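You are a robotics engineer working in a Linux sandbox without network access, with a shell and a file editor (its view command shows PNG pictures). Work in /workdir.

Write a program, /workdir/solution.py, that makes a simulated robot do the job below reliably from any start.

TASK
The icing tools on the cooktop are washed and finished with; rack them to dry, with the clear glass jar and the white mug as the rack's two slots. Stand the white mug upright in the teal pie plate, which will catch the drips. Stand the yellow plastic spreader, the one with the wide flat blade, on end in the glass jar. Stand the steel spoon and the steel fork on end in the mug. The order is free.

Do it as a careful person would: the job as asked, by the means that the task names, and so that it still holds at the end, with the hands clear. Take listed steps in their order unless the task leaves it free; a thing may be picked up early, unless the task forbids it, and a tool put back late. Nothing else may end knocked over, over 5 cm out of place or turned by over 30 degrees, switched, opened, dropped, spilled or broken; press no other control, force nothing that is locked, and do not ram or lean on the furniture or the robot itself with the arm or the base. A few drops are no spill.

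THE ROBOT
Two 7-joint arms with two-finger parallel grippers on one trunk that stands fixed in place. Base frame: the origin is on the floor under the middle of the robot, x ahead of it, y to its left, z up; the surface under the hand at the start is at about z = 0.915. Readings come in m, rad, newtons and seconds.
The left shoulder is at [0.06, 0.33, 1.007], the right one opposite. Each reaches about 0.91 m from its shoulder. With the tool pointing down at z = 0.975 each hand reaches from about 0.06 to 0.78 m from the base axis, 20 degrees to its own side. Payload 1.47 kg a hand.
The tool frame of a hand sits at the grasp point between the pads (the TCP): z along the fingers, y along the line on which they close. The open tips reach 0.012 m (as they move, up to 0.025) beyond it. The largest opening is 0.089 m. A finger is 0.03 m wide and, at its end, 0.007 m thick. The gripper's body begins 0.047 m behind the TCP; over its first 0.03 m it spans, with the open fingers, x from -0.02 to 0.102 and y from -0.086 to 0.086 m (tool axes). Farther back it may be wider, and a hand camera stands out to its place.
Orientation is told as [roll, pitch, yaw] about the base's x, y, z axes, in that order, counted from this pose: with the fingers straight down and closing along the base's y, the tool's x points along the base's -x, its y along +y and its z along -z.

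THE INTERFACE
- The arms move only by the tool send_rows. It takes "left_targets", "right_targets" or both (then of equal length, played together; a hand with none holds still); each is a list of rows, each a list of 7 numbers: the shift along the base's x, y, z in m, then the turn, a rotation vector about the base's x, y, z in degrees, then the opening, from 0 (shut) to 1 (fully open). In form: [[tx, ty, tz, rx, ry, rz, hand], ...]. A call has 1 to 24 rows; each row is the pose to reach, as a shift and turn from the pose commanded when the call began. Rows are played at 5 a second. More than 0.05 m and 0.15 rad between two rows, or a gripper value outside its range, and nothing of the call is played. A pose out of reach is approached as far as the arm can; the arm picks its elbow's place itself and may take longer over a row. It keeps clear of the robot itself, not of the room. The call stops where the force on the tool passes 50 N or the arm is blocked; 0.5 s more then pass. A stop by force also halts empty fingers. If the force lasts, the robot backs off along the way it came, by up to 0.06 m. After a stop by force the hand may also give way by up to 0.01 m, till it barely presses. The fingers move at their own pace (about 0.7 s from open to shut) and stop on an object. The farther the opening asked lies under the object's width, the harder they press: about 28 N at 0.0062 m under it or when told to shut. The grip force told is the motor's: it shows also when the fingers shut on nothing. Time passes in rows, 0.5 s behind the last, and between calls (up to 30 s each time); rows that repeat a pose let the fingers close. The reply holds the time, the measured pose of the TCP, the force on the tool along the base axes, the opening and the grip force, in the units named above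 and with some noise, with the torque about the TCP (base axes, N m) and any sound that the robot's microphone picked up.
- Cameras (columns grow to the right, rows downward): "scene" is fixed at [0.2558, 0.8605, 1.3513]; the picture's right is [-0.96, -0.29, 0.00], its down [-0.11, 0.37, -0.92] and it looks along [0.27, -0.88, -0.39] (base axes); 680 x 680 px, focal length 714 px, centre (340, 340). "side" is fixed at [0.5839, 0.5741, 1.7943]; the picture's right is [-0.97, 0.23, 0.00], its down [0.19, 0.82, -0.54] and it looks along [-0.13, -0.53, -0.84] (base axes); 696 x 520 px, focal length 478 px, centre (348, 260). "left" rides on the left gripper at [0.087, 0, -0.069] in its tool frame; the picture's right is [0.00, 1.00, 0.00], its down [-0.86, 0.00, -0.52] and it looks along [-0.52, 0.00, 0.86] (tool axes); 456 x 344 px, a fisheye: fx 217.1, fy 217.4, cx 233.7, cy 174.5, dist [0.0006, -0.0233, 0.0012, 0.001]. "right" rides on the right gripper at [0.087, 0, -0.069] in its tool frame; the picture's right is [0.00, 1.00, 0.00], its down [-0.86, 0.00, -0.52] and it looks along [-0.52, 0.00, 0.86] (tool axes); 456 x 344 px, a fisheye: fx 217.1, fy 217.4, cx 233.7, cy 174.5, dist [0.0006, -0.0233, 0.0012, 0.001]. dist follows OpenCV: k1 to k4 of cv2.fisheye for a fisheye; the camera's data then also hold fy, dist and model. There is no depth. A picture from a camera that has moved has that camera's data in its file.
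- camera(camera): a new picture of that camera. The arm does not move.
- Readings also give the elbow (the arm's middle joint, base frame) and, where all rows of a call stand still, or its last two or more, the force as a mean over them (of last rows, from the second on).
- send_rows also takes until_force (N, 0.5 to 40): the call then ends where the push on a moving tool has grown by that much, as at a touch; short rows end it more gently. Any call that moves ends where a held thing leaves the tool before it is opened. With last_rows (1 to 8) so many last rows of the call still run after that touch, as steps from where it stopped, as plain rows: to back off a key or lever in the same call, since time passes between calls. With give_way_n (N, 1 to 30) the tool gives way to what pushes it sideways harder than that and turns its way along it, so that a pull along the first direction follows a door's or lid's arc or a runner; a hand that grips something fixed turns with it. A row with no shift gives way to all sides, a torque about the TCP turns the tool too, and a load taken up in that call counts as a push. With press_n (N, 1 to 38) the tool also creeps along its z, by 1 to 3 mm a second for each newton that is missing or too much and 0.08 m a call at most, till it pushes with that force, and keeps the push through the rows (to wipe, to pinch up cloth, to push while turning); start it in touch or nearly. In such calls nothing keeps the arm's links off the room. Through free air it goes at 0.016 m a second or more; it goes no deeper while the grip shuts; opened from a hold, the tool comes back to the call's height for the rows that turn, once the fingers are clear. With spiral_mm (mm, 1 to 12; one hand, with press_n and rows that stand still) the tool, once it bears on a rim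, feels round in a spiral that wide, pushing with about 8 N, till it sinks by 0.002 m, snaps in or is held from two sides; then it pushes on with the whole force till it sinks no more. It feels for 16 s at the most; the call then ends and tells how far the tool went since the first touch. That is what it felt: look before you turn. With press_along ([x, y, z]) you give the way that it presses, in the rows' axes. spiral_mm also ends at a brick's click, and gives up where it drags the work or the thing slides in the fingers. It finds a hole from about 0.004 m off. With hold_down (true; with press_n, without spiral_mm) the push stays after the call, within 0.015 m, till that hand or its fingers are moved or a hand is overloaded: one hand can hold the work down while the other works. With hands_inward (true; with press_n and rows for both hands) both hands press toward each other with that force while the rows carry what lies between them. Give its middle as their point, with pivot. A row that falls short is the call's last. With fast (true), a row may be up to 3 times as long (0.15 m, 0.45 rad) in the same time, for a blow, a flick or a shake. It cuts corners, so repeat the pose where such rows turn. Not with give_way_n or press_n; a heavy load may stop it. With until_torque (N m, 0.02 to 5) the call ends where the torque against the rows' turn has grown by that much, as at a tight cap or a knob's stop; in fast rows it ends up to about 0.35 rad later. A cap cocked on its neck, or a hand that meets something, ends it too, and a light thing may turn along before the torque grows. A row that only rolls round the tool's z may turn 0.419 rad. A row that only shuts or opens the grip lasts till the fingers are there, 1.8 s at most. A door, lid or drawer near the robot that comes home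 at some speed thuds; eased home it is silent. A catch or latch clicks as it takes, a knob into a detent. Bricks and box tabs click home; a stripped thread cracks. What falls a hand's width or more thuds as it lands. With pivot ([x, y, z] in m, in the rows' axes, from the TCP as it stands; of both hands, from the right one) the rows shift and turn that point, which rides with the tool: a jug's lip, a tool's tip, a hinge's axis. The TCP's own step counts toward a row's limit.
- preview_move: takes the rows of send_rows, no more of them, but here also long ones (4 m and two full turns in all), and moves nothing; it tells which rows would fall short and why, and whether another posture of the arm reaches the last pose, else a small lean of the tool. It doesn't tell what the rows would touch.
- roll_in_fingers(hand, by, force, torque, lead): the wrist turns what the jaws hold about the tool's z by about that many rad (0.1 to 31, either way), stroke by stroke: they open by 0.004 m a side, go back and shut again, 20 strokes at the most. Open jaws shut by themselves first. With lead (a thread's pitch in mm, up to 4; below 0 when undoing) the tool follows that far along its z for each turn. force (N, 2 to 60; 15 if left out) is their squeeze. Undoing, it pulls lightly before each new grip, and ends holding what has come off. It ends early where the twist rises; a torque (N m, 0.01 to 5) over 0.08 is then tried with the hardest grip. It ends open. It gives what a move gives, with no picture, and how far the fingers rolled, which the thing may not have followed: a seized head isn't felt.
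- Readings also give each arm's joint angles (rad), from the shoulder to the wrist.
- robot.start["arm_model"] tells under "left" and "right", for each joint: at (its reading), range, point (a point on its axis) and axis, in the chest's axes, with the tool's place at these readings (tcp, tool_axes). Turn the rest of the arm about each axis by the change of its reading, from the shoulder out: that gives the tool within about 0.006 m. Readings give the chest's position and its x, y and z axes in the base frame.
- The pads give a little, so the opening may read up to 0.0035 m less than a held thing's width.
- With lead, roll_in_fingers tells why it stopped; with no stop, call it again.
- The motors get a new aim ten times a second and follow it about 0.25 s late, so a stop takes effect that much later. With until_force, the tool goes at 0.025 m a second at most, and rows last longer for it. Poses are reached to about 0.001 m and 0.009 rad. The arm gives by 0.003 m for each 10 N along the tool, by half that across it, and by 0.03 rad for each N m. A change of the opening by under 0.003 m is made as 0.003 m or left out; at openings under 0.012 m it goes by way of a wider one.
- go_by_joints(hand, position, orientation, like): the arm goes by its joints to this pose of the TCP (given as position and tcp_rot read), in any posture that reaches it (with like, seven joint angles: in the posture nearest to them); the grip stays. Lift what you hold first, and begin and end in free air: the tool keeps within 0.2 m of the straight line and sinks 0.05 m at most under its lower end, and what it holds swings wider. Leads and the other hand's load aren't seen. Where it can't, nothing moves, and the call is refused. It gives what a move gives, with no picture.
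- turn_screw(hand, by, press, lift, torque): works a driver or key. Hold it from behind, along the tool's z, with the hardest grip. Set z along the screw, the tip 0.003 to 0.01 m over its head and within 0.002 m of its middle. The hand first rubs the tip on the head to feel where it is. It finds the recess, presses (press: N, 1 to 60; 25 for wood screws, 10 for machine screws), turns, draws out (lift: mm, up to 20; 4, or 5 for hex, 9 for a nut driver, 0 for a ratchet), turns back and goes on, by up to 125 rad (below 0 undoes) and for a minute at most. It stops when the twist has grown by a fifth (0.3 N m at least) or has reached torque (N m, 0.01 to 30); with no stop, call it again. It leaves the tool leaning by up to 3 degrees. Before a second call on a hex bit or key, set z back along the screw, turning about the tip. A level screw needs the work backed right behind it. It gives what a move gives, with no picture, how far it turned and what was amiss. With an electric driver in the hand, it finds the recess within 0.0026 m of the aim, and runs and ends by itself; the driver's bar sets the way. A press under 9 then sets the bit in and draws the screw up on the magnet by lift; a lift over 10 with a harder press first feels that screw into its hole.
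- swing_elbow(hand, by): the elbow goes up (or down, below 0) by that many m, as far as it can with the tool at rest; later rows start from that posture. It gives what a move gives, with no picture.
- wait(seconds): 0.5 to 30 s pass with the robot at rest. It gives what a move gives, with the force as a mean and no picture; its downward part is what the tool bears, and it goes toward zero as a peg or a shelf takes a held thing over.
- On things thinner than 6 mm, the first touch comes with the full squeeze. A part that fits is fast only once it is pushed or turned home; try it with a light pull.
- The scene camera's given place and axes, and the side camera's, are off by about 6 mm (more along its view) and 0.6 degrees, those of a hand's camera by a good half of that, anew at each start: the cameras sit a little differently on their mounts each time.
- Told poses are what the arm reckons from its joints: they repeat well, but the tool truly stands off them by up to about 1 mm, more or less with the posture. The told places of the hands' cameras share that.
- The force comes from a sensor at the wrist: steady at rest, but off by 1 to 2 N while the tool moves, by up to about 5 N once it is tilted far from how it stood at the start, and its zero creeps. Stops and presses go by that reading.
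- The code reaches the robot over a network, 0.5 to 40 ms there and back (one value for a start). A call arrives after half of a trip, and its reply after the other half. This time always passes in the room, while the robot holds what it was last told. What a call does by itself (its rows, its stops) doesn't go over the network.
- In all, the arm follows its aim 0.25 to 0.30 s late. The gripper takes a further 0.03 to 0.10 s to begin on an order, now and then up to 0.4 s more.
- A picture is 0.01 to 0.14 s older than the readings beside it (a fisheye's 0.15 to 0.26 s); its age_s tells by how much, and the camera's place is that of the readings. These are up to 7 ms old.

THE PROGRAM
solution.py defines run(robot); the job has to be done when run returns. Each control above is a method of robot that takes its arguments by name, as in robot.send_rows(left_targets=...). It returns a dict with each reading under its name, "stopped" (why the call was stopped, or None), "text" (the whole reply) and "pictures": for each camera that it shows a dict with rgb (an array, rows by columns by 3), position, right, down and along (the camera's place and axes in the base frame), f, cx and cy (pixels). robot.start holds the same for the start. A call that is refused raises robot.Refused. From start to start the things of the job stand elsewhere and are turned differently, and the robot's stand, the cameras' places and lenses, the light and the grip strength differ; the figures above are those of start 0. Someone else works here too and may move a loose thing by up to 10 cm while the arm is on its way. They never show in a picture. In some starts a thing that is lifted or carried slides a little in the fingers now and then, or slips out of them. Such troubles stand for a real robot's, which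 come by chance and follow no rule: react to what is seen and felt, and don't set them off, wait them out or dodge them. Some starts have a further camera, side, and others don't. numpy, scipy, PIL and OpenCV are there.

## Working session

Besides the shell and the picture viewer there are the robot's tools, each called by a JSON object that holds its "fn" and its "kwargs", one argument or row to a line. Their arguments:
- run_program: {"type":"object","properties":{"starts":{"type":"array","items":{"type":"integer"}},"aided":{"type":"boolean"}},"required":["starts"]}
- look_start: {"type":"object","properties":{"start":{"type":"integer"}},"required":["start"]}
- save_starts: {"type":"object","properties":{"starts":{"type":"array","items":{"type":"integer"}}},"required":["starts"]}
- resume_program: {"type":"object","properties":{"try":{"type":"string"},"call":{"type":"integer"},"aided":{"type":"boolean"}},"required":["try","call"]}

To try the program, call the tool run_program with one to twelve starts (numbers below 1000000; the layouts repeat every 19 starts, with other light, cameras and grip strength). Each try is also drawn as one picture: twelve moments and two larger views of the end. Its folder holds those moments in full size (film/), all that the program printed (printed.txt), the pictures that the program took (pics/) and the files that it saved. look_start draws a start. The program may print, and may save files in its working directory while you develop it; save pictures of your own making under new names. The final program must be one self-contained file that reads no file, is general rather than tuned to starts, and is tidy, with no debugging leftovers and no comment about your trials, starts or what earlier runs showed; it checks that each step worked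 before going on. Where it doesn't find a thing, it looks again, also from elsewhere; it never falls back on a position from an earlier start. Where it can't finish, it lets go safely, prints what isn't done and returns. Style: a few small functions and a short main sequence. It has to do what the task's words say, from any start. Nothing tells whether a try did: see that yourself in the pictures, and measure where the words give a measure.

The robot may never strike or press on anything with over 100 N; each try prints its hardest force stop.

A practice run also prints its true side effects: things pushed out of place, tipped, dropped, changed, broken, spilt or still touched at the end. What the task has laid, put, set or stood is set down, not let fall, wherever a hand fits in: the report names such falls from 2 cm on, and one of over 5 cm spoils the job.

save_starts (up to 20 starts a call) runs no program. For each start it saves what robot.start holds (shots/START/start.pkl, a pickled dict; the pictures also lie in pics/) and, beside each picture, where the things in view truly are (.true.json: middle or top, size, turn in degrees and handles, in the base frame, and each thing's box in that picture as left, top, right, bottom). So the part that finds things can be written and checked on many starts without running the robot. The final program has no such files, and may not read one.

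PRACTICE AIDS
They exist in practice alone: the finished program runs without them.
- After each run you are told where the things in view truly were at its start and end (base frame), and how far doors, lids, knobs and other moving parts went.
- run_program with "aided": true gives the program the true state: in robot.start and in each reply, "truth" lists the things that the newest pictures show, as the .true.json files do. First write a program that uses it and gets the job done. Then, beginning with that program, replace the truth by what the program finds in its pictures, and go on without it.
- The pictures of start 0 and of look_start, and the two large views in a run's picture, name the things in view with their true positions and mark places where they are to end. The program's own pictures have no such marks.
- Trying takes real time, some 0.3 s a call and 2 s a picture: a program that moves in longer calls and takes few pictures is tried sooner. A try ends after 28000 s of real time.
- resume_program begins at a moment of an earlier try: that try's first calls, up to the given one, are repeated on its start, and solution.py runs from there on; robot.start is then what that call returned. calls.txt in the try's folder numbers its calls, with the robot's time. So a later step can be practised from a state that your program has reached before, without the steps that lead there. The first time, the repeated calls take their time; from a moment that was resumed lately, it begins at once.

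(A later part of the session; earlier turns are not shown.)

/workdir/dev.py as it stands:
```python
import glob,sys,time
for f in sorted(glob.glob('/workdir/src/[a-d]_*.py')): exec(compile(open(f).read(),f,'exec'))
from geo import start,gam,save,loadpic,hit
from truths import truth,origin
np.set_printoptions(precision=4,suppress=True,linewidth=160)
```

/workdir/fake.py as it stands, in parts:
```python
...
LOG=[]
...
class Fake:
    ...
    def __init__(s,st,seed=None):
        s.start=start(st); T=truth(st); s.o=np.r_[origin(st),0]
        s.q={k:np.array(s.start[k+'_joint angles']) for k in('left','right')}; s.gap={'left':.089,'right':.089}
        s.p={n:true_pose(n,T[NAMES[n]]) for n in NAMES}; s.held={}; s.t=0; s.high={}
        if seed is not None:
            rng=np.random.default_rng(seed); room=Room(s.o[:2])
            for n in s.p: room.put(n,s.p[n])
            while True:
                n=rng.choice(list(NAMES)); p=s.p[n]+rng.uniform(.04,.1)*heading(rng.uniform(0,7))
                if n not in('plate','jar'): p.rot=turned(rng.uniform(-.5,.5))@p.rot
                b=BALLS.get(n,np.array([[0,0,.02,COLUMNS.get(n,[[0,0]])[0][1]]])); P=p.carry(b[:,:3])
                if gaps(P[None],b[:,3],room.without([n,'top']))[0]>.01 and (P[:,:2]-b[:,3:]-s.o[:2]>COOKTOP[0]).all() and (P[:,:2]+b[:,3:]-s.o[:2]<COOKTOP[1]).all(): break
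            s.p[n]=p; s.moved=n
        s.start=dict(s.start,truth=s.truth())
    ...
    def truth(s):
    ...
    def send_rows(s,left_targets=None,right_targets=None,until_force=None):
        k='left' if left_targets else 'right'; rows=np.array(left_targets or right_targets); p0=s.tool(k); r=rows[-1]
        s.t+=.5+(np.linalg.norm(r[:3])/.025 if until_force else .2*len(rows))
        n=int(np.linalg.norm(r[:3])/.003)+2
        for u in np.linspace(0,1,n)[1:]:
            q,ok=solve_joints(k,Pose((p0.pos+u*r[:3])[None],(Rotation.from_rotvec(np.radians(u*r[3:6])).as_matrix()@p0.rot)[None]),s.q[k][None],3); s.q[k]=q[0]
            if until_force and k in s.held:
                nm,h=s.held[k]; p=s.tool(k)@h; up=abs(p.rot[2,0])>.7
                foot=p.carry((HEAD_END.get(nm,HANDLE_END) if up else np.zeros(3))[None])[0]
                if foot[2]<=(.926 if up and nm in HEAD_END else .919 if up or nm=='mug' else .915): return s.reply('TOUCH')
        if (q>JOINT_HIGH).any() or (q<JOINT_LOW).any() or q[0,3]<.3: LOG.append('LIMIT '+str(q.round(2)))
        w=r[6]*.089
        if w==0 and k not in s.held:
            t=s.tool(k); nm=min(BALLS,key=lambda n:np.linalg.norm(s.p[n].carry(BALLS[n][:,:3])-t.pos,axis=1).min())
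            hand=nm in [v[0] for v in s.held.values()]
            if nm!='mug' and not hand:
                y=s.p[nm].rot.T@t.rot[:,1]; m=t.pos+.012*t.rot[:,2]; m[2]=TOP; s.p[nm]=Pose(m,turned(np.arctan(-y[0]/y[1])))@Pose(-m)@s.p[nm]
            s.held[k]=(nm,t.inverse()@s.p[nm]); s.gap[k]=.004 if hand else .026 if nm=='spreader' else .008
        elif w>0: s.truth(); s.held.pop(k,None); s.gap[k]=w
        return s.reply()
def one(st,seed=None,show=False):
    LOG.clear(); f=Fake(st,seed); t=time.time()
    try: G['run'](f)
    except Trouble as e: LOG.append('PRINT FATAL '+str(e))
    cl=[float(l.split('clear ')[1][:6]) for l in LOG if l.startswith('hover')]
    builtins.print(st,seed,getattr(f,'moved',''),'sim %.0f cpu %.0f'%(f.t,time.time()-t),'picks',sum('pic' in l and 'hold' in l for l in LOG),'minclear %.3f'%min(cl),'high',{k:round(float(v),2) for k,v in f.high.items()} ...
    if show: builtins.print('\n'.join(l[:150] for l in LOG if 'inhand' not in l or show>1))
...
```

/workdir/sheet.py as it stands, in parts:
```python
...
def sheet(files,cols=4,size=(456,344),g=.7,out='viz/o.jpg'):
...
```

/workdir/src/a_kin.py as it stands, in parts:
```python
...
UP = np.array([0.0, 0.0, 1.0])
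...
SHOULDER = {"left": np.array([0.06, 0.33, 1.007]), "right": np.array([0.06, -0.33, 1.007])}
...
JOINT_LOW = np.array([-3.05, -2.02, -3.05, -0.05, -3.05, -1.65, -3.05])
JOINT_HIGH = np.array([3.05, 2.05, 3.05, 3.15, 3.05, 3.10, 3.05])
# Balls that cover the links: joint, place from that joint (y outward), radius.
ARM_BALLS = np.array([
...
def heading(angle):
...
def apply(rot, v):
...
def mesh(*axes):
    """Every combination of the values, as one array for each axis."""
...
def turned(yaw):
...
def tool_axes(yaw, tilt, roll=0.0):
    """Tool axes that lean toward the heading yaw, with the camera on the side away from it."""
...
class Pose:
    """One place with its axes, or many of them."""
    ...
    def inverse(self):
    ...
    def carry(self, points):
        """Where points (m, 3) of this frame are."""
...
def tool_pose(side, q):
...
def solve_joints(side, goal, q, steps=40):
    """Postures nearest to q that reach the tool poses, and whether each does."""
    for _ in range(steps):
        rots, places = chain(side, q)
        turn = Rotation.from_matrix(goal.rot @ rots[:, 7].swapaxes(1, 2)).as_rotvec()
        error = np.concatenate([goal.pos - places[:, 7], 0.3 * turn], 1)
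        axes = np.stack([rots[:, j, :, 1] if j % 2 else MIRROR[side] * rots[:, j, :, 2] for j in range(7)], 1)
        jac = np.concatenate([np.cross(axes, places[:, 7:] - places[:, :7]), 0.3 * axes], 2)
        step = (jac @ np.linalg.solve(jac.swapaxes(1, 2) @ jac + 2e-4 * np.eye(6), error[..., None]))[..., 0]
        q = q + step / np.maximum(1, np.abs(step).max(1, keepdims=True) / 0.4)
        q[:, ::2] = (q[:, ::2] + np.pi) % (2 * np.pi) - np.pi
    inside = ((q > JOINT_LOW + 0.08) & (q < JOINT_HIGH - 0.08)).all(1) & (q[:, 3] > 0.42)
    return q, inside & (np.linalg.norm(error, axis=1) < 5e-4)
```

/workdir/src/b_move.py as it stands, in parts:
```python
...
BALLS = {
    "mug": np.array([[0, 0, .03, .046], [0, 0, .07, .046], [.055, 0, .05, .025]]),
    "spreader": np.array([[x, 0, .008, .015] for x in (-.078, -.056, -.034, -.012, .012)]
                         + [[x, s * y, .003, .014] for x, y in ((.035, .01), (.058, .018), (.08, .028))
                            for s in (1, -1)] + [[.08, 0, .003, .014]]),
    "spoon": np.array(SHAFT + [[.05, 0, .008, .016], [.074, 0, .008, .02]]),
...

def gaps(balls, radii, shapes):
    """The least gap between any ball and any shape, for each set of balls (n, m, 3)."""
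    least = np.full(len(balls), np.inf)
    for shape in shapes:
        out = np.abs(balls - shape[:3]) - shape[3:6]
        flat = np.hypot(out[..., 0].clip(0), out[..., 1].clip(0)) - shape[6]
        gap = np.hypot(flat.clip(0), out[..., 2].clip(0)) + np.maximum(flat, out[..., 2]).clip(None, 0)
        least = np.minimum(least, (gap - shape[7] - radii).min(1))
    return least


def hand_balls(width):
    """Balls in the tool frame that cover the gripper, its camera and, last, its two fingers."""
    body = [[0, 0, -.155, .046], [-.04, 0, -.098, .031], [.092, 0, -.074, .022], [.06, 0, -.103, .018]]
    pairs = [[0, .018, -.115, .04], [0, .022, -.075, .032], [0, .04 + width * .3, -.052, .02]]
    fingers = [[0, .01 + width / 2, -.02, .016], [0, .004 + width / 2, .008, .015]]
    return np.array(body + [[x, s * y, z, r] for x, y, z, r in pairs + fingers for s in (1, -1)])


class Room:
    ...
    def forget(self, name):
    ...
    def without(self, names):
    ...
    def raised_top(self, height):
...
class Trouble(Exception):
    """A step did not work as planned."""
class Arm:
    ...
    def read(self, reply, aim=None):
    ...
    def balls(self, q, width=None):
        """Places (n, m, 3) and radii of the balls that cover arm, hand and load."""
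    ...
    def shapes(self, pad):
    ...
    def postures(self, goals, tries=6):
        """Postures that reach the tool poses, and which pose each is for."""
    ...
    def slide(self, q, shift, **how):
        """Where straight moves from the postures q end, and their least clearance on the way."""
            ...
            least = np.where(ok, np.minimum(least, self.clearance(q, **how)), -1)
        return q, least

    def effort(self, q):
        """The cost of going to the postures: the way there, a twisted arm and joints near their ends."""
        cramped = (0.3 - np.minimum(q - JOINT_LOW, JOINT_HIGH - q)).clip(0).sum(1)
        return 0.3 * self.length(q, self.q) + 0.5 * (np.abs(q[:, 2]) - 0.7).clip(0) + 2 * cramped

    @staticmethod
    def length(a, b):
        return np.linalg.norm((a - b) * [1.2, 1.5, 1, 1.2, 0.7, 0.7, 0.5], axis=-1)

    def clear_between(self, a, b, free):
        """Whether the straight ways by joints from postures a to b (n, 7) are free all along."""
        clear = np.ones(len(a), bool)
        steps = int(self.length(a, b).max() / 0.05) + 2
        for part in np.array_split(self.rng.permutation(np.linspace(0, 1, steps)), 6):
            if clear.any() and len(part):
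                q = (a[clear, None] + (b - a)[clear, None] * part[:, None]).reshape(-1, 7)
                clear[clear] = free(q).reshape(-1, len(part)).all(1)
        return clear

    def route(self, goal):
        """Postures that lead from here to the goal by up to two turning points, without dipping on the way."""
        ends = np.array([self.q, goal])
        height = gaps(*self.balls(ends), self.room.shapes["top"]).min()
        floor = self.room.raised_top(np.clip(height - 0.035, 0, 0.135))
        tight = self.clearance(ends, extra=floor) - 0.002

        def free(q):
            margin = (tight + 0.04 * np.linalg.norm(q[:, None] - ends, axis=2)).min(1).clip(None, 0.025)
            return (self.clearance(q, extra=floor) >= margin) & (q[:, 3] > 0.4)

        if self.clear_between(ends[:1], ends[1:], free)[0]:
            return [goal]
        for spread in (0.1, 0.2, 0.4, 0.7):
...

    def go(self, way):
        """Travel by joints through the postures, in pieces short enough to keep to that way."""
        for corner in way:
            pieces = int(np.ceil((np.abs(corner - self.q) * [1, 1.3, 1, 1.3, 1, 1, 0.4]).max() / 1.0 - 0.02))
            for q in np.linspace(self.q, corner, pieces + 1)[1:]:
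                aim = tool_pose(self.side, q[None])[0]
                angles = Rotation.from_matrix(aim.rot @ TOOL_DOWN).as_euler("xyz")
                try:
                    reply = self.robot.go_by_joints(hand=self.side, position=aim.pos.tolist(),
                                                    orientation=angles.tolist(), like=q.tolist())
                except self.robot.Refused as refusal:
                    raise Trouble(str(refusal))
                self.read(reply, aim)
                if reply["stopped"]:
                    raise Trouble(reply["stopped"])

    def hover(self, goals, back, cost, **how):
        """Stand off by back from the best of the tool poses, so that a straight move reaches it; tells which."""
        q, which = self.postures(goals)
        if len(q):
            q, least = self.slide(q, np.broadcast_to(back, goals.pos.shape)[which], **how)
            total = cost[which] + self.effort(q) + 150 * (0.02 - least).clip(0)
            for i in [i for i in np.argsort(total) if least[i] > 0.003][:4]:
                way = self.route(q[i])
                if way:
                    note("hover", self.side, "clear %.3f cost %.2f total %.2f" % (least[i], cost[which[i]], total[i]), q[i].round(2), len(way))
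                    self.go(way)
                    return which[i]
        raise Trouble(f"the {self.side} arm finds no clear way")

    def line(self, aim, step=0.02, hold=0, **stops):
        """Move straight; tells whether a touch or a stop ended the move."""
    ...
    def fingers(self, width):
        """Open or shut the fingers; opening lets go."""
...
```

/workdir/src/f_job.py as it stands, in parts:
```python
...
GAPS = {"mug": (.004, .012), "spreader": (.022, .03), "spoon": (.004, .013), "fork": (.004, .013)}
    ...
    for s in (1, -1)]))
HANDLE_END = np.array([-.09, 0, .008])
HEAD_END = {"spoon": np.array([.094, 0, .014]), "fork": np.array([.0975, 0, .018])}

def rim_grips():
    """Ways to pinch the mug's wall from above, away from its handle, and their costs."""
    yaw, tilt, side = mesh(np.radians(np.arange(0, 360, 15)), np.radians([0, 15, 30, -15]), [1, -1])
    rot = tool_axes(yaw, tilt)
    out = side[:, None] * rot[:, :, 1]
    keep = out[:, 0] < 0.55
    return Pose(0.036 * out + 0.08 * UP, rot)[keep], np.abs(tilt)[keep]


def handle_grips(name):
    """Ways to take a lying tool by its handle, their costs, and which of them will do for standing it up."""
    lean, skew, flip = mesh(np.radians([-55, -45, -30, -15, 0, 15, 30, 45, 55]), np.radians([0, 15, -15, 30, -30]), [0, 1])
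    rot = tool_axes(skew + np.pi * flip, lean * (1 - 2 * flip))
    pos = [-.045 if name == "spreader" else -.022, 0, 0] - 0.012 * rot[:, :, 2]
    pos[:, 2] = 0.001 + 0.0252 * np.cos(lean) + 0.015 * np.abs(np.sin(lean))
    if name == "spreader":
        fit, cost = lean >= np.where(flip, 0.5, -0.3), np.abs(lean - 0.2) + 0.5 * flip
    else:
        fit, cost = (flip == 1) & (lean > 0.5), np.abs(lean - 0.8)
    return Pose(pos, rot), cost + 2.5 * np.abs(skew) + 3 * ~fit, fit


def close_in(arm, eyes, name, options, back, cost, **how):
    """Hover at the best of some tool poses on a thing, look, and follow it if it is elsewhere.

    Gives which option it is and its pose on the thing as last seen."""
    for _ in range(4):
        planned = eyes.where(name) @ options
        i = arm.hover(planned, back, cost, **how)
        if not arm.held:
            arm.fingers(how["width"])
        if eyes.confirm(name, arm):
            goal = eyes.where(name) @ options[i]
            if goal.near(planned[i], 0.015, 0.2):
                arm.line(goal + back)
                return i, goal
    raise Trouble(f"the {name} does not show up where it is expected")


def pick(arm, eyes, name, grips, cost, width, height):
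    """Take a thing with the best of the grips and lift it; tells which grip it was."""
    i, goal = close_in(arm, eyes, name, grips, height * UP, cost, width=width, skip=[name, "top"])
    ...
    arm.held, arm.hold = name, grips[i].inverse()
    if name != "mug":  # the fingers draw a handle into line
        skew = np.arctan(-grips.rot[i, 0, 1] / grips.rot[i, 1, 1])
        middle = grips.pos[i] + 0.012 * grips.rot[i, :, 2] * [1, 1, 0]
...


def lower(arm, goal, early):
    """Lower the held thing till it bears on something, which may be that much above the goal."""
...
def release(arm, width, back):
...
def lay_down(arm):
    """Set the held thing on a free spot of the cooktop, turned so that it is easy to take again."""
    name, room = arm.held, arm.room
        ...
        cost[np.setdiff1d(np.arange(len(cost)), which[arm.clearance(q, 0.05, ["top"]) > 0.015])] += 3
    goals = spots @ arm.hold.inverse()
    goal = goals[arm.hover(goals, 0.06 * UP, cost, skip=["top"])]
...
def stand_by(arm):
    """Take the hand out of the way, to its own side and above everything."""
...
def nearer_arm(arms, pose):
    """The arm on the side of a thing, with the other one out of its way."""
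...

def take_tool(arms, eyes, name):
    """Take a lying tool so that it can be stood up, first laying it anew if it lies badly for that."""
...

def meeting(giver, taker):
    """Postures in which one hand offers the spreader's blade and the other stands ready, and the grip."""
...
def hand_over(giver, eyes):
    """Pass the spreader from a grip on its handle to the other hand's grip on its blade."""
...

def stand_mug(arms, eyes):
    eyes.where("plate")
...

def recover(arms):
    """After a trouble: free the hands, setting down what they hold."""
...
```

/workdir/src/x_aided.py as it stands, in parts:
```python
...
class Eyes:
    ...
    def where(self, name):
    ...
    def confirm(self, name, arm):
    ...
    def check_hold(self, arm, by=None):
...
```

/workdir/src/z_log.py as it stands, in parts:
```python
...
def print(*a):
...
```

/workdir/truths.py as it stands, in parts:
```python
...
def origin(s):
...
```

```bash
cd /workdir && cat > t.py <<'EOF'
from dev import *
for s in range(19):
    T=truth(s); o=origin(s)
    print(s,o,*['%s(%.2f,%.2f,%4d)'%(n[-8:],*(np.array(T[n]['centre'][:2])-o),T[n]['yaw']) for n in ('mug','glass jar','pie plate','plastic spreader','spoon','fork')])
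EOF
python3 t.py; for s in 2 9 11; do python3 fake.py ${s}v | grep 'hover\|STEP\|PRINT' | cut -c1-120 | head -24 | tail -20; echo; done
```

```text
0 [ 0.665 -0.1  ] mug(-0.21,-0.17,-153) lass jar(-0.22,-0.01,-170) ie plate(-0.21,0.15, -90) spreader(-0.00,0.18, 177) spoon(0.03,0.41, -99) fork(-0.11,0.43,  41)
1 [ 0.715 -0.1  ] mug(-0.04,-0.20, 173) lass jar(-0.21,-0.05, -90) ie plate(-0.23,0.09,-169) spreader(-0.09,0.26,   6) spoon(0.15,0.35,  -7) fork(-0.07,0.45, 152)
2 [ 0.765 -0.05 ] mug(-0.19,-0.20, 135) lass jar(-0.21,-0.01, 146) ie plate(-0.20,0.15, -90) spreader(0.07,0.38,-138) spoon(0.00,0.15, 180) fork(-0.14,0.40,  33)
3 [ 0.565 -0.15 ] mug(-0.10,-0.21,-179) lass jar(-0.18,-0.03, 152) ie plate(-0.20,0.15, -90) spreader(0.04,0.35,  71) spoon(0.19,0.26,  94) fork(-0.14,0.39,  25)
4 [ 0.765 -0.15 ] mug(-0.21,-0.15,-178) lass jar(-0.18,-0.00, 168) ie plate(-0.20,0.15, -90) spreader(-0.16,0.38, 173) spoon(0.07,0.29,  52) fork(-0.21,0.46,-178)
5 [ 0.665 -0.15 ] mug(-0.24,-0.19, 112) lass jar(-0.17,-0.02,  83) ie plate(-0.22,0.13,  92) spreader(-0.17,0.32,   0) spoon(0.15,0.27,  -4) fork(-0.12,0.48, -23)
6 [ 0.715 -0.1  ] mug(-0.06,-0.20,  13) lass jar(-0.16,-0.04,  79) ie plate(-0.20,0.15, -90) spreader(-0.08,0.34, 179) spoon(0.10,0.24, 139) fork(-0.23,0.43, 168)
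7 [ 0.665 -0.15 ] mug(-0.21,-0.18,  66) lass jar(-0.23,-0.02, 138) ie plate(-0.21,0.15, -90) spreader(0.02,0.31, -93) spoon(0.18,0.29,  53) fork(-0.14,0.49,   4)
8 [ 0.665 -0.15 ] mug(-0.23,-0.20, 116) lass jar(-0.23,-0.03,  18) ie plate(-0.21,0.15, -90) spreader(-0.17,0.32,   0) spoon(0.04,0.21,-125) fork(-0.09,0.43,  -6)
9 [ 0.665 -0.15 ] mug(-0.23,-0.21,-171) lass jar(-0.17,-0.06, -90) ie plate(-0.22,0.11,-176) spreader(0.00,0.38,  85) spoon(0.18,0.31,  80) fork(-0.18,0.38, 160)
10 [ 0.665 -0.15 ] mug(-0.01,-0.19,  57) lass jar(-0.18,-0.13,  45) ie plate(-0.21,0.15, -90) spreader(-0.17,0.32,   0) spoon(0.10,0.29, -63) fork(-0.10,0.44, 162)
11 [ 0.815 -0.1  ] mug(-0.19,-0.14, 119) lass jar(-0.17,0.00, -16) ie plate(-0.20,0.15, -90) spreader(-0.16,0.32,   0) spoon(0.04,0.26, 174) fork(0.07,0.42,  34)
12 [ 0.665 -0.15 ] mug(-0.19,-0.20, 150) lass jar(-0.21,-0.01, 112) ie plate(-0.21,0.15, -90) spreader(-0.17,0.32,   0) spoon(0.04,0.36, 122) fork(-0.19,0.48, 176)
13 [ 0.665 -0.15 ] mug(-0.11,-0.18,-177) lass jar(-0.17,-0.02, 106) ie plate(-0.21,0.15, -90) spreader(-0.11,0.34,  -5) spoon(0.15,0.26,-115) fork(-0.18,0.45, 170)
14 [ 0.715 -0.15 ] mug(-0.06,-0.21,-171) lass jar(-0.22,-0.13,  63) ie plate(-0.20,0.15, -90) spreader(-0.17,0.34, 155) spoon(0.10,0.37,  63) fork(-0.15,0.45,-175)
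15 [ 0.665 -0.1  ] mug(-0.15,-0.20,  99) lass jar(-0.22,-0.02,  32) ie plate(-0.21,0.15, -90) spreader(-0.23,0.33,   5) spoon(0.03,0.22,  35) fork(-0.00,0.49,-165)
16 [ 0.665 -0.15 ] mug(0.02,-0.19, 143) lass jar(-0.17,-0.02,-136) ie plate(-0.21,0.15, -90) spreader(-0.23,0.41,  85) spoon(0.04,0.22, -88) fork(0.06,0.43,-122)
17 [ 0.615 -0.15 ] mug(-0.04,-0.19, -57) lass jar(-0.21,-0.05, -90) ie plate(-0.23,0.12, 177) spreader(0.06,0.35, 168) spoon(0.20,0.32, -83) fork(0.02,0.46,-175)
18 [ 0.715 -0.2  ] mug(-0.22,-0.19, -46) lass jar(-0.23,0.00,  48) ie plate(-0.20,0.16, -90) spreader(0.05,0.19, 163) spoon(0.04,0.39, -74) fork(-0.19,0.48, -11)
hover left clear 0.052 cost 1.10 total 1.39 [ 0.72  0.23 -0.55  1.35  0.38  1.54 -1.37] 1
STEP mug
hover left clear 0.167 cost 0.00 total 0.18 [ 0.66 -0.08 -0.55  1.4  -0.04  1.8  -1.3 ] 1
hover right clear 0.015 cost 0.00 total 0.91 [ 0.56  0.36 -0.64  1.28  0.21  1.57 -0.83] 1
hover right clear 0.033 cost 0.00 total 0.48 [ 0.84  0.83 -0.52  0.48  0.39  1.88  1.12] 3
STEP spreader
hover right clear 0.027 cost 0.00 total 0.43 [ 0.88  0.01 -0.58  1.32  0.    1.81  1.7 ] 1
hover left clear 0.025 cost 3.99 total 4.65 [ 0.31  0.98 -0.54  0.78 -0.16  0.9   0.92] 1
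hover left clear 0.034 cost 3.50 total 3.64 [ 0.46  0.84 -0.58  1.1  -0.22  0.75  1.  ] 1
hover left clear 0.025 cost 3.99 total 3.99 [ 0.45  0.83 -0.57  1.06 -0.22  0.79  0.97] 1
hover left clear 0.034 cost 3.50 total 3.58 [ 0.52  0.8  -0.66  1.16 -0.3   0.96  1.29] 1
hover left clear 0.047 cost 1.77 total 2.13 [ 0.09  1.   -0.44  0.47  0.26  1.46  0.42] 1
hover left clear 0.140 cost 0.00 total 0.50 [ 0.08 -0.06 -0.19  1.39 -0.01  1.8   0.93] 1
hover right clear 0.040 cost 0.00 total 0.35 [ 0.85  0.09 -0.14  1.29 -0.52  1.45 -2.1 ] 3
hover left clear 0.065 cost 2.09 total 2.48 [ 0.2   0.36 -0.14  0.69  0.7   1.88  2.05] 1
STEP spoon
hover right clear 0.033 cost 0.00 total 0.21 [ 0.73 -0.27 -0.28  1.6  -0.07  1.8  -2.  ] 1
hover left clear 0.011 cost 5.89 total 7.84 [ 0.27  0.52  0.03  1.51  0.41  0.37 -0.56] 3
hover left clear 0.033 cost 3.51 total 3.58 [ 0.17  0.61 -0.03  1.42  0.45  0.37 -0.56] 1
hover left clear 0.036 cost 4.32 total 4.54 [ 0.22  0.77 -0.17  0.96  0.29  0.91 -0.34] 1

hover left clear 0.065 cost 1.13 total 1.37 [ 0.73  0.05  0.09  1.28 -0.07  1.66  0.43] 1
STEP mug
hover left clear 0.166 cost 0.00 total 0.24 [ 0.53 -0.32 -0.12  1.66 -0.04  1.81  0.41] 1
hover right clear 0.015 cost 0.00 total 0.84 [ 0.5  -0.21 -0.52  1.86 -0.1   1.46 -1.2 ] 1
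hover right clear 0.033 cost 0.00 total 0.24 [ 0.76  0.09 -0.17  1.55  0.02  1.5  -0.73] 3
STEP spreader
hover right clear 0.049 cost 0.00 total 0.26 [ 0.59 -0.41 -0.32  1.71 -0.13  1.83 -0.79] 1
hover left clear 0.043 cost 0.06 total 0.62 [ 0.45  0.63 -0.19  1.02 -0.15  1.56 -1.36] 1
hover left clear 0.166 cost 0.00 total 0.33 [ 0.42 -0.32 -0.04  1.66 -0.01  1.81  0.38] 1
hover right clear 0.046 cost 0.00 total 0.42 [ 0.43 -0.28 -0.37  1.65  0.46  1.49  2.01] 3
hover left clear 0.113 cost 1.68 total 2.06 [ 0.73 -0.51  0.24  2.18 -0.38  0.49  0.59] 1
STEP spoon
hover right clear 0.070 cost 0.00 total 0.19 [ 0.4  -0.4  -0.2   1.71 -0.08  1.82  1.94] 1
PRINT the left arm finds no clear way
hover left clear 0.150 cost 0.85 total 1.11 [ 0.47 -0.36 -0.08  2.02 -0.06  1.32  0.21] 1
hover left clear 0.113 cost 0.94 total 1.28 [ 0.44  0.24 -0.11  1.42 -0.05  1.17  0.23] 1
hover right clear 0.037 cost 0.91 total 1.04 [ 0.54 -0.3  -0.1   1.82 -0.34  1.61  1.52] 1
hover right clear 0.043 cost 1.06 total 1.19 [ 0.71 -0.32 -0.16  1.88 -0.15  1.5   0.86] 1
hover left clear 0.043 cost 1.03 total 1.25 [ 0.5  -0.02  0.05  1.55  0.16  1.44 -0.78] 1
STEP fork

hover left clear 0.066 cost 0.88 total 1.21 [ 0.46  0.54 -0.27  0.88  0.4   1.66 -1.27] 1
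STEP mug
hover left clear 0.167 cost 0.00 total 0.20 [ 0.49  0.19 -0.42  1.11  0.08  1.86 -1.29] 1
hover right clear 0.015 cost 0.00 total 0.91 [-0.17  0.26  0.37  1.37 -0.09  1.53 -1.36] 1
PRINT the right arm finds no clear way
hover right clear 0.029 cost 0.64 total 0.87 [ 0.09  0.58 -0.07  0.98  0.04  1.58 -2.23] 1
hover left clear 0.162 cost 0.92 total 1.05 [ 0.42  0.33 -0.49  1.23  0.24  1.55 -0.89] 1
hover left clear 0.148 cost 1.19 total 1.36 [ 0.36  0.57 -0.47  1.08  0.57  1.1  -0.68] 1
hover right clear 0.034 cost 0.92 total 1.11 [ 0.03  0.36 -0.15  1.08  0.28  1.69 -1.51] 1
hover right clear 0.049 cost 1.08 total 1.20 [ 0.22  0.41 -0.02  0.98  0.08  1.72 -1.03] 1
hover left clear 0.061 cost 1.03 total 1.23 [ 0.7   0.36 -0.42  1.03  0.31  1.61 -0.75] 1
STEP spreader
hover right clear 0.076 cost 0.00 total 0.12 [ 0.23  0.18 -0.07  1.1   0.01  1.86 -0.88] 1
hover left clear 0.022 cost 0.06 total 0.87 [ 0.57  0.06 -0.36  1.89 -0.04  0.94 -2.91] 1
hover left clear 0.104 cost 0.00 total 0.57 [ 0.36 -0.16 -0.32  1.5  -0.05  1.8  -0.67] 1
hover right clear 0.027 cost 0.00 total 0.35 [ 0.53  0.35  0.07  0.95 -0.51  1.46 -2.25] 3
hover left clear 0.101 cost 2.40 total 2.65 [ 0.44  0.09 -0.23  1.48  0.37  0.88 -0.53] 1
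STEP mug
hover left clear 0.165 cost 0.00 total 0.23 [ 0.45 -0.13 -0.23  1.47 -0.03  1.8  -0.49] 1
hover right clear 0.015 cost 0.00 total 1.15 [ 0.09  0.7  -0.09  0.67  0.06  1.78 -2.24] 1
```

```bash
cd /workdir && python3 - <<'EOF'
a=open('src/a_kin.py').read()
a=a.replace("& (q[:, 3] > 0.42)","& (q[:, 3] > STRAIGHT + 0.1)")
a=a.replace("# Balls that cover the links","STRAIGHT = 0.4  # the elbow's angle at full stretch\n# Balls that cover the links")
open('src/a_kin.py','w').write(a)
s=open('src/b_move.py').read()
i=s.index("    def effort(self, q):"); j=s.index("    @staticmethod\n    def length")
s=s[:i]+'''    @staticmethod
    def strain(q, clearance=1.0):
        """The cost of postures: a twisted or stretched arm, joints near their ends, little room."""
        cramped = (0.3 - np.minimum(q - JOINT_LOW, JOINT_HIGH - q)).clip(0).sum(1) + (0.8 - q[:, 3]).clip(0)
        return 0.5 * (np.abs(q[:, 2]) - 0.7).clip(0) + 2 * cramped + 100 * np.maximum(0.015 - clearance, 0)

    def effort(self, q, clearance=1.0):
        return 0.3 * self.length(q, self.q) + self.strain(q, clearance)

    def ease(self, rests, grips, back, **how):
        """For each grip, the least strain of bringing the thing to any of the poses in which it may rest."""
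        grip, rest = mesh(np.arange(len(grips.pos)), np.arange(len(rests.pos)))
        q, which = self.postures(rests[rest] @ grips[grip], 3)
        least = np.full(len(grips.pos), np.inf)
        if len(q):
            q, clearance = self.slide(q, back, **how)
            np.minimum.at(least, grip[which], self.strain(q, clearance - 0.01))
        return least

'''+s[j:]
i=s.index("    def route(self, goal):"); j=s.index("    def go(self, way):")
s=s[:i]+'''    def turning_points(self, ends):
        """Ever wider sets of postures to go by: first the ends, raised and drawn back, then random ones."""
        end, lift, back, swing = mesh([0, 1], [0, .03, .06, .1, .15], [0, .04, .08, .14], [0, .06, -.06])
        poses = tool_pose(self.side, ends[end]) + np.stack([-back, swing, lift], -1)
        via, ok = solve_joints(self.side, poses, ends[end], 10)
        yield via[ok]
        for spread in (0.15, 0.3, 0.6):
            share = self.rng.uniform(-0.2, 1.2, (300, 1)).clip(0, 1)
            scatter = ends[0] + share * (ends[1] - ends[0]) + self.rng.normal(0, spread, (300, 7))
            yield np.vstack([via[ok], scatter.clip(JOINT_LOW + 0.1, JOINT_HIGH - 0.1)])

    def route(self, goal):
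        """Postures that lead from here to the goal by up to two turning points, without dipping on the way."""
        ends = np.array([self.q, goal])
        height = gaps(*self.balls(ends), self.room.shapes["top"]).min()
        floor = self.room.raised_top(np.clip(height - 0.035, 0, 0.135))
        tight = self.clearance(ends, extra=floor) - 0.002
        front = min(*tool_pose(self.side, ends).pos[:, 0], self.room.origin[0] - 0.24) - 0.03 if self.held else 0

        def free(q):
            margin = (tight + 0.04 * np.linalg.norm(q[:, None] - ends, axis=2)).min(1).clip(None, 0.02)
            return (self.clearance(q, extra=floor) >= margin) & (tool_pose(self.side, q).pos[:, 0] > front)

        if self.clear_between(ends[:1], ends[1:], free)[0]:
            return [goal]
        for via in self.turning_points(ends):
            via = via[free(via) & (via[:, 3] > STRAIGHT)]
            first, last = (via[self.clear_between(np.tile(end, (len(via), 1)), via, free)] for end in ends)
            i, j = mesh(np.arange(len(first)), np.arange(len(last)))
            a, b = first[i], last[j]
            cost = self.length(ends[:1], a) + self.length(a, b) + self.length(b, ends[1:])
            cost += 2 * (tool_pose(self.side, first).pos[i, 2] + tool_pose(self.side, last).pos[j, 2])
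            for batch in np.split(np.argsort(cost)[:1200], [100, 400]):
                good = batch[self.clear_between(a[batch], b[batch], free)]
                if len(good):
                    return [a[good[0]], b[good[0]], goal]
        return None

'''+s[j:]
s=s.replace("int(self.length(a, b).max() / 0.05) + 2","int(self.length(a, b).max(initial=0) / 0.05) + 2")
s=s.replace("total = cost[which] + self.effort(q) + 150 * (0.02 - least).clip(0)","total = cost[which] + self.effort(q, least)")
s=s.replace("if least[i] > 0.003][:4]","if least[i] > 0.003 and total[i] < np.inf][:5]")
open('src/b_move.py','w').write(s)

s=open('src/f_job.py').read()
i=s.index("def rim_grips():"); j=s.index("def close_in(")
s=s[:i]+'''def rim_grips():
    """Ways to pinch the mug's wall from above, opposite its handle, and their costs."""
    tilt, side = mesh(np.radians([0, 15, 30, 40, -15, -30]), [1, -1])
    rot = tool_axes(side * np.pi / 2, tilt)
    return Pose(np.tile([-0.036, 0, 0.08], (len(tilt), 1)), rot), np.abs(tilt)


def handle_grips(name):
    """Ways to take a lying tool by its handle, and their costs."""
    lean, flip = mesh(np.radians([-55, -45, -30, -15, 0, 15, 30, 45, 55]), [0, 1])
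    rot = tool_axes(np.pi * flip, lean * (1 - 2 * flip))
    pos = [PINCH[name], 0, 0] - 0.012 * rot[:, :, 2]
    pos[:, 2] = 0.001 + 0.0252 * np.cos(lean) + 0.015 * np.abs(np.sin(lean))
    if name == "spreader":  # the hand has to leave room for the other one at the blade
        return Pose(pos, rot), np.where(lean >= np.where(flip, 0.5, -0.3), np.abs(lean - 0.2), np.inf)
    return Pose(pos, rot), 0.6 * np.abs(lean - 0.7) + 0.6 * (1 - flip)


def swung(name, angles):
    """Turns about the upright through the place where a thing is pinched."""
    return Pose([PINCH[name], 0, 0], turned(angles)) @ Pose([-PINCH[name], 0, 0])


'''+s[j:]
s=s.replace('''HANDLE_END =''','''PINCH = {"mug": 0, "spreader": -.045, "spoon": -.022, "fork": -.022}
HANDLE_END =''')
s=s.replace("arm.line(goal + back)\n                return i, goal","return i, goal")
i=s.index("def pick("); j=s.index("def lower(")
s=s[:i]+'''def pick(arm, eyes, name, grips, cost):
    """Take a thing with the best of the grips, turned about it as needed, and lift it; tells which grip."""
    angles = np.radians(np.arange(-120, 121, 15) if name == "mug" else [0, 15, -15, 30, -30, 45, -45, 55, -55])
    which, angle = mesh(np.arange(len(cost)), angles)
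    options, cost = swung(name, angle) @ grips[which], cost[which]
    back = np.tile(0.1 * UP, (len(cost), 1))
    if name != "mug":  # the fingers draw a tool into line, for which it needs room
        swept = (eyes.where(name) @ swung(name, angle)).carry(BALLS[name][:, :3])
        space = gaps(swept, BALLS[name][:, 3], arm.room.without([name, "top"]))
        cost = cost + np.abs(angle) + 2 * angle ** 2 + 150 * (0.005 - space).clip(0) * (angle != 0)
        back = 0.03 * UP - 0.06 * options.rot[:, :, 2]
    i, goal = close_in(arm, eyes, name, options, back, cost, width=OPENING[name], skip=[name, "top"])
    above = goal + eyes.where(name).rot @ back[i]
    arm.line(above)
    if arm.line(goal, until_force=3.5) and arm.at.pos[2] > goal.pos[2] + 0.005:
        raise Trouble(f"the fingers met something on their way to the {name}")
    arm.fingers(0)
    if not GAPS[name][0] < arm.gap < GAPS[name][1]:
        raise Trouble(f"the fingers missed the {name}")
    arm.held, arm.hold = name, (options[i] if name == "mug" else grips[which[i]]).inverse()
    arm.room.forget(name)
    arm.line(goal + 0.02 * UP)
    arm.line(above)
    eyes.check_hold(arm)
    return which[i]


'''+s[j:]
s=s.replace('''        planned = eyes.where(name) @ options
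        i = arm.hover(planned, back, cost, **how)''','''        thing = eyes.where(name)
        planned = thing @ options
        i = arm.hover(planned, apply(thing.rot, back), cost, **how)''')
s=s.replace('''PINCH = {''','''OPENING = {"mug": .045, "spreader": .065, "spoon": .055, "fork": .055}
PINCH = {''')
i=s.index("    if name != \"mug\":\n        grips, grip_cost"); j=s.index("    goals = spots @ arm.hold.inverse()")
s=s[:i]+'''    cost += 10 * (np.linalg.norm(spots.pos - SHOULDER[arm.side], axis=1) - 0.55).clip(0)
    cost += 0.3 * (1 - spots.rot[:, 0, 0])
'''+s[j:]
s=s.replace("turned so that it is easy to take again","where it is easy to take again")
i=s.index("def take_tool("); j=s.index("def meeting(")
s=s[:i]+'''def take_tool(arms, eyes, name, rests=None):
    """Take a lying tool so that it can be stood up, first laying it nearer if it lies badly for that."""
    for _ in range(3):
        arm = nearer_arm(arms, eyes.where(name))
        grips, cost = handle_grips(name)
        if rests is not None:
            cost = cost + arm.ease(rests, grips, 0.12 * UP, width=0.025, skip=["mug", "spoon", "fork"])
        fit = cost < 3
        if fit[pick(arm, eyes, name, grips, np.where(fit, cost, 3 + np.hypot(*grips.rot[:, :2, 2].T)))]:
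            return arm
        lay_down(arm)
    raise Trouble(f"there is no good grip on the {name}")


'''+s[j:]
i=s.index("def stand_mug("); j=s.index("def recover(")
s=s[:i]+'''ALL_ROUND = np.radians(np.arange(0, 360, 12))


def set_into(arm, eyes, vessel, rests, height, early, skip):
    """Bring the held thing over a vessel and lower it into one of the poses in which it may rest there."""
    options = rests @ arm.hold.inverse()
    _, goal = close_in(arm, eyes, vessel, options, height * UP, 0 * ALL_ROUND, skip=[vessel, "top", *skip])
    arm.line(goal + height * UP)
    eyes.check_hold(arm, arm.other if vessel == "jar" else None)
    lower(arm, goal, early)
    eyes.confirm(vessel, arm)


def stand_mug(arms, eyes):
    arm = nearer_arm(arms, eyes.where("mug"))
    rests = Pose(np.tile(0.004 * UP, (len(ALL_ROUND), 1)), turned(ALL_ROUND))
    grips, cost = rim_grips()
    cost += arm.ease(eyes.where("plate") @ rests, grips, 0.1 * UP, width=0.04, skip=["plate", "mug"])
    pick(arm, eyes, "mug", grips, cost)
    set_into(arm, eyes, "plate", rests, 0.1, 0.012, [])
    release(arm, 0.04, 0.09 * UP)
    eyes.confirm("mug", arm)


def stand_spreader(arms, eyes):
    eyes.where("jar")
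    arm = hand_over(take_tool(arms, eyes, "spreader"), eyes)
    stand_by(arm.other)
    upright = turned(ALL_ROUND) @ Rotation.from_euler("y", -np.pi / 2).as_matrix()
    set_into(arm, eyes, "jar", Pose(0.004 * UP - upright @ HANDLE_END, upright), 0.16, 0.02, [])
    release(arm, 0.03, 0.08 * UP)
    eyes.confirm("jar", arm)


def stand_steel(arms, eyes, name):
    head_down = turned(ALL_ROUND) @ Rotation.from_euler("y", 75, degrees=True).as_matrix()
    rests = Pose(0.007 * UP + 0.006 * heading(ALL_ROUND) - head_down @ HEAD_END[name], head_down)
    arm = take_tool(arms, eyes, name, eyes.where("mug") @ rests)
    set_into(arm, eyes, "mug", rests, 0.12, 0.03, ["plate", "spoon", "fork"])
    release(arm, 0.025, 0.04 * UP - 0.07 * arm.aim.rot[:, 2])
    eyes.confirm("mug", arm)


'''+s[j:]
open('src/f_job.py','w').write(s)
s=open('fake.py').read()
s=s.replace("'picks',sum('pic' in l and 'hold' in l for l in LOG)","'lifts',f.lifts").replace("s.high={}","s.high={}; s.lifts=0").replace("s.held[k]=(nm,t.inverse()@s.p[nm]);","s.lifts+=1; s.held[k]=(nm,t.inverse()@s.p[nm]);")
s=s.replace("{k:round(float(v),2) for k,v in f.high.items()}","*['%.2f'%v for v in f.high.values()]")
open('fake.py','w').write(s)
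EOF
cat > fk.sh <<'EOF'
#!/bin/bash
# run the fake on the given starts with two workers
printf '%s\n' "$@" | xargs -P2 -n3 python3 fake.py 2>&1 | sort -n | cut -c1-260
EOF
chmod +x fk.sh; ./fk.sh $(seq 0 18)
```

```text
Still running in the background as job /tmp/bash_jobs.1000/ff8ef4e23249 (pid 1810).
```

```bash
ps aux | grep fake.py | head; free -m
```

```text
agent     1818  0.0  0.0   3528  2388 ?        S    02:38   0:00 xargs -P2 -n3 python3 fake.py
agent     1852  0.0  0.0   4320  2688 ?        S    02:47   0:00 grep fake.py
               total        used        free      shared  buff/cache   available
Mem:            3984         366        3649          13         184        3618
Swap:              0           0           0
```

```bash
kill -INT 1827; sleep 3; cat /tmp/bash_jobs.1000/ff8ef4e23249/stdout | tail -50
```

```text
    step(arms, eyes)
    try: G['run'](f)
    try: views.append(look_at(arm, o + p, views))
    way = self.route(q[i])
    ~~~~^^^^^^^^^^^^
    ~~~~~~~~^^^^^^^^^^^
    ~~~~~~~~~^^^^^^^^^^^^^^^^^^^^^^^^^^^
    ~~~~~~~~~^^^^^^^^^^^^^^^^^^^^^^^^^^^^^^^^^^^^^
    ~~~~~~~~~~~^^
  File "/workdir/fake.py", line 69, in one
  File "/workdir/fake.py", line 76, in <module>
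  File "/workdir/src/b_move.py", line 159, in clearance
  File "/workdir/src/b_move.py", line 215, in clear_between
  File "/workdir/src/b_move.py", line 239, in free
  File "/workdir/src/b_move.py", line 251, in route
  File "/workdir/src/b_move.py", line 279, in hover
  File "/workdir/src/b_move.py", line 284, in hover
  File "/workdir/src/b_move.py", line 62, in gaps
  File "/workdir/src/f_job.py", line 123, in stand_by
  File "/workdir/src/f_job.py", line 129, in nearer_arm
  File "/workdir/src/f_job.py", line 136, in take_tool
  File "/workdir/src/f_job.py", line 226, in stand_spreader
  File "/workdir/src/f_job.py", line 266, in run
  File "/workdir/src/f_job.py", line 271, in run
  File "/workdir/src/x_aided.py", line 27, in look_at
  File "/workdir/src/x_aided.py", line 47, in survey
0 None  sim 190 cpu 14 lifts 5 minclear 0.012 high 1.11 1.17 1.13 1.17 []
During handling of the above exception, another exception occurred:
KeyboardInterrupt
Traceback (most recent call last):
Traceback (most recent call last):
Trouble: the right arm finds no clear way
xargs: python3: terminated by signal 2
1 None  sim 190 cpu 13 lifts 5 minclear 0.015 high 1.12 1.17 1.13 1.17 []
2 None  sim 246 cpu 19 lifts 7 minclear 0.003 high 1.12 1.17 1.16 1.14 []
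3 None  sim 215 cpu 20 lifts 6 minclear 0.015 high 1.16 1.17 1.13 1.14 []
4 None  sim 185 cpu 13 lifts 5 minclear 0.015 high 1.11 1.20 1.16 1.17 []
5 None  sim 192 cpu 12 lifts 5 minclear 0.015 high 1.08 1.20 1.14 1.14 []
6 None  sim 209 cpu 17 lifts 6 minclear 0.015 high 1.11 1.20 1.16 1.14 []
7 None  sim 185 cpu 13 lifts 5 minclear 0.015 high 1.11 1.20 1.16 1.14 []
8 None  sim 191 cpu 15 lifts 5 minclear 0.015 high 1.11 1.20 1.19 1.20 []
9 None  sim 182 cpu 12 lifts 5 minclear 0.015 high 1.08 1.17 1.16 1.14 []
10 None  sim 200 cpu 14 lifts 5 minclear 0.015 high 1.16 1.20 1.19 1.24 []
12 None  sim 212 cpu 17 lifts 6 minclear 0.015 high 1.11 1.22 1.13 1.17 []
13 None  sim 190 cpu 17 lifts 5 minclear 0.015 high 1.16 1.20 1.19 1.24 []
14 None  sim 187 cpu 18 lifts 5 minclear 0.015 high 1.17 1.20 1.19 1.14 []
15 None  sim 193 cpu 18 lifts 5 minclear 0.013 high 1.13 1.17 1.16 1.14 []
16 None  sim 213 cpu 22 lifts 6 minclear 0.015 high 1.22 1.20 1.19 1.17 []
17 None  sim 188 cpu 16 lifts 5 minclear 0.006 high 1.12 1.21 1.13 1.17 []
18 None  sim 215 cpu 15 lifts 6 minclear 0.015 high 1.12 1.17 1.23 1.17 []
```

```bash
cd /workdir && cat > t.py <<'EOF'
from fake import *
np.set_printoptions(precision=3,suppress=True,linewidth=160)
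f=Fake(11); e=Eyes(f); L,R=e.arms
print(R.q,R.at.pos,R.clearance(R.q[None]),e.room.origin)
b,r=R.balls(R.q[None])
for k in range(len(r)): print(k,b[0,k],r[k],[ (i,round(float(g),3)) for i,s in enumerate(e.room.fixed) for g in [gaps(b[:,k:k+1],r[k:k+1],[s])[0]] if g<.04])
EOF
timeout 100 python3 t.py | grep -v '\[\]$'; python3 -c "
from geo import *
import sheet
sheet.sheet(['shots/11/pics/000_scene.png','shots/11/pics/000_right.png'],2,(600,600))"; ls shots/11/pics
```

```text
[-1.    -0.564 -0.01   2.007 -0.005  1.698  2.133] [ 0.215 -0.58   1.156] [0.013] [ 0.82  -0.104  0.   ]
12 [ 0.191 -0.505  1.403] 0.05 [(5, 0.023)]
13 [ 0.215 -0.58   1.403] 0.054 [(5, 0.013)]
14 [ 0.215 -0.58   1.338] 0.048 [(5, 0.019)]
15 [ 0.215 -0.58   1.311] 0.046 [(5, 0.021)]
16 [ 0.255 -0.58   1.254] 0.031 [(4, 0.029), (5, 0.016)]
19 [ 0.215 -0.562  1.271] 0.04 [(5, 0.016)]
21 [ 0.215 -0.558  1.231] 0.032 [(5, 0.023)]
23 [ 0.215 -0.513  1.208] 0.02 [(5, 0.029)]
25 [ 0.215 -0.525  1.176] 0.016 [(5, 0.033)]
27 [ 0.215 -0.531  1.148] 0.015 [(5, 0.034)]
000_left.json
000_left.png
000_left.true.json
000_right.json
000_right.png
000_right.true.json
000_scene.json
000_scene.png
000_scene.true.json
000_side.json
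000_side.png
000_side.true.json
```

View /workdir/viz/o.jpg

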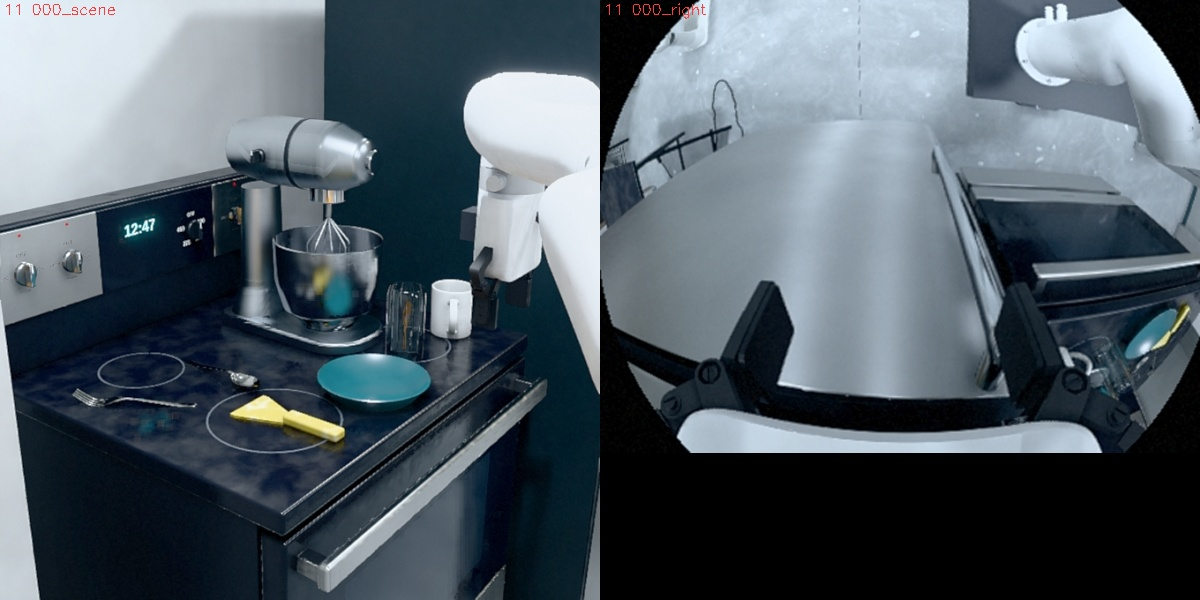

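```bash
cd /workdir && python3 - <<'EOF'
s=open('src/b_move.py').read()
i=s.index("def gaps("); j=s.index("def hand_balls(")
s=s[:i]+'''def gaps(balls, radii, shapes):
    """The least gap between any ball and any shape, for each set of balls (n, m, 3)."""
    shapes = np.reshape(shapes, (-1, 8)).astype(np.float32)
    x, y, z = np.moveaxis(balls, -1, 0).astype(np.float32, order="C")
    least = np.full(x.shape, np.inf, np.float32)
    for mx, my, mz, hx, hy, hz, radius, pad in shapes:
        if hx or hy or hz:
            flat = np.sqrt(np.maximum(np.abs(x - mx) - hx, 0) ** 2 + np.maximum(np.abs(y - my) - hy, 0) ** 2) - radius
            high = np.abs(z - mz) - hz
            gap = np.sqrt(np.maximum(flat, 0) ** 2 + np.maximum(high, 0) ** 2) + np.minimum(np.maximum(flat, high), 0)
        else:
            gap = np.sqrt((x - mx) ** 2 + (y - my) ** 2 + (z - mz) ** 2)
        np.minimum(least, gap - pad, out=least)
    return (least - radii).min(1, initial=np.inf)


'''+s[j:]
i=s.index("    def turning_points("); j=s.index("    def go(self, way):")
s=s[:i]+'''    def branch(self, ways, toward, reach, free):
        """Some free ways, each a random step longer than one of those given."""
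        count = 100
        parents = [ways[k] for k in self.rng.integers(0, len(ways), count)]
        tips = np.array([way[-1] for way in parents])
        seeds = tips + self.rng.random((count, 1)) ** 4 * (toward - tips) + self.rng.normal(0, reach, (count, 7))
        shifts = reach * self.rng.normal([-0.4, 0, 0.4], 0.7, (count, 3))
        q, ok = solve_joints(self.side, tool_pose(self.side, seeds) + shifts, seeds, 8)
        ok[ok] = self.clear_between(tips[ok], q[ok], free)
        return [way + [tip] for way, tip, good in zip(parents, q, ok) if good]

    def route(self, goal):
        """Postures that lead from here to the goal without dipping, and with any load over the cooktop."""
        ends = np.array([self.q, goal])
        height = gaps(*self.balls(ends), self.room.shapes["top"]).min()
        floor = self.room.raised_top(np.clip(height - 0.035, 0, 0.135))
        tight = self.clearance(ends, extra=floor) - 0.002
        front = min(*tool_pose(self.side, ends).pos[:, 0], self.room.origin[0] - 0.24) - 0.03 if self.held else 0

        def free(q):
            margin = (tight + 0.04 * np.linalg.norm(q[:, None] - ends, axis=2)).min(1).clip(None, 0.02)
            return (self.clearance(q, extra=floor) >= margin) & (tool_pose(self.side, q).pos[:, 0] > front)

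        def tips_and_costs(ways):
            tips = np.array([way[-1] for way in ways])
            spent = [(self.length(np.array(way[1:] + way[-1:]), np.array(way)) + 0.3).sum() for way in ways]
            return tips, spent + 3 * tool_pose(self.side, tips).pos[:, 2]

        out, back = [[self.q]], [[goal]]
        for reach in (0.06, 0.08, 0.1, 0.12, 0.15, 0.2):
            (a, cost_a), (b, cost_b) = tips_and_costs(out), tips_and_costs(back)
            i, j = mesh(np.arange(len(a)), np.arange(len(b)))
            order = np.argsort(cost_a[i] + self.length(a[i], b[j]) + cost_b[j])
            tried = order[np.unique(np.geomspace(1, len(order), 300).astype(int)) - 1]
            good = tried[self.clear_between(a[i[tried]], b[j[tried]], free)]
            if len(good):
                return out[i[good[0]]][1:] + back[j[good[0]]][::-1]
            out += self.branch(out, goal, reach, free)
            back += self.branch(back, self.q, reach, free)
        return None

'''+s[j:]
s=s.replace("total[i] < np.inf][:5]","total[i] < np.inf][:3]")
open('src/b_move.py','w').write(s)
EOF
sed -i 's/xargs -P2 -n3 python3/xargs -P2 -n1 timeout 120 python3/' fk.sh; ./fk.sh $(seq 0 18)
```

```text
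0 None  sim 190 cpu 6 lifts 5 minclear 0.012 high 1.17 1.18 1.13 1.14 []
1 None  sim 186 cpu 5 lifts 5 minclear 0.015 high 1.13 1.17 1.13 1.14 []
2 None  sim 243 cpu 6 lifts 7 minclear 0.003 high 1.16 1.24 1.13 1.14 []
3 None  sim 212 cpu 6 lifts 6 minclear 0.015 high 1.11 1.17 1.13 1.14 []
4 None  sim 181 cpu 5 lifts 5 minclear 0.015 high 1.14 1.20 1.19 1.14 []
5 None  sim 190 cpu 5 lifts 5 minclear 0.015 high 1.03 1.17 1.13 1.14 []
6 None  sim 210 cpu 6 lifts 6 minclear 0.015 high 1.12 1.21 1.13 1.14 []
7 None  sim 185 cpu 5 lifts 5 minclear 0.015 high 1.12 1.17 1.13 1.14 []
8 None  sim 191 cpu 5 lifts 5 minclear 0.015 high 1.12 1.20 1.16 1.14 []
9 None  sim 182 cpu 5 lifts 5 minclear 0.015 high 1.08 1.17 1.14 1.14 []
10 None  sim 200 cpu 5 lifts 5 minclear 0.015 high 1.17 1.22 1.13 1.24 []
11 None  sim 222 cpu 6 lifts 6 minclear 0.013 high 1.15 1.20 1.14 1.14 []
12 None  sim 184 cpu 5 lifts 5 minclear 0.015 high 1.10 1.18 1.13 1.14 []
13 None  sim 195 cpu 5 lifts 5 minclear 0.015 high 1.11 1.19 1.17 1.14 []
14 None  sim 180 cpu 5 lifts 5 minclear 0.015 high 1.18 1.20 1.13 1.14 []
15 None  sim 188 cpu 5 lifts 5 minclear 0.013 high 1.11 1.17 1.15 1.14 []
16 None  sim 209 cpu 6 lifts 6 minclear 0.015 high 1.16 1.17 1.13 1.18 []
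17 None  sim 182 cpu 5 lifts 5 minclear 0.008 high 1.13 1.17 1.13 1.14 []
18 None  sim 208 cpu 5 lifts 6 minclear 0.015 high 1.13 1.22 1.13 1.15 []
```

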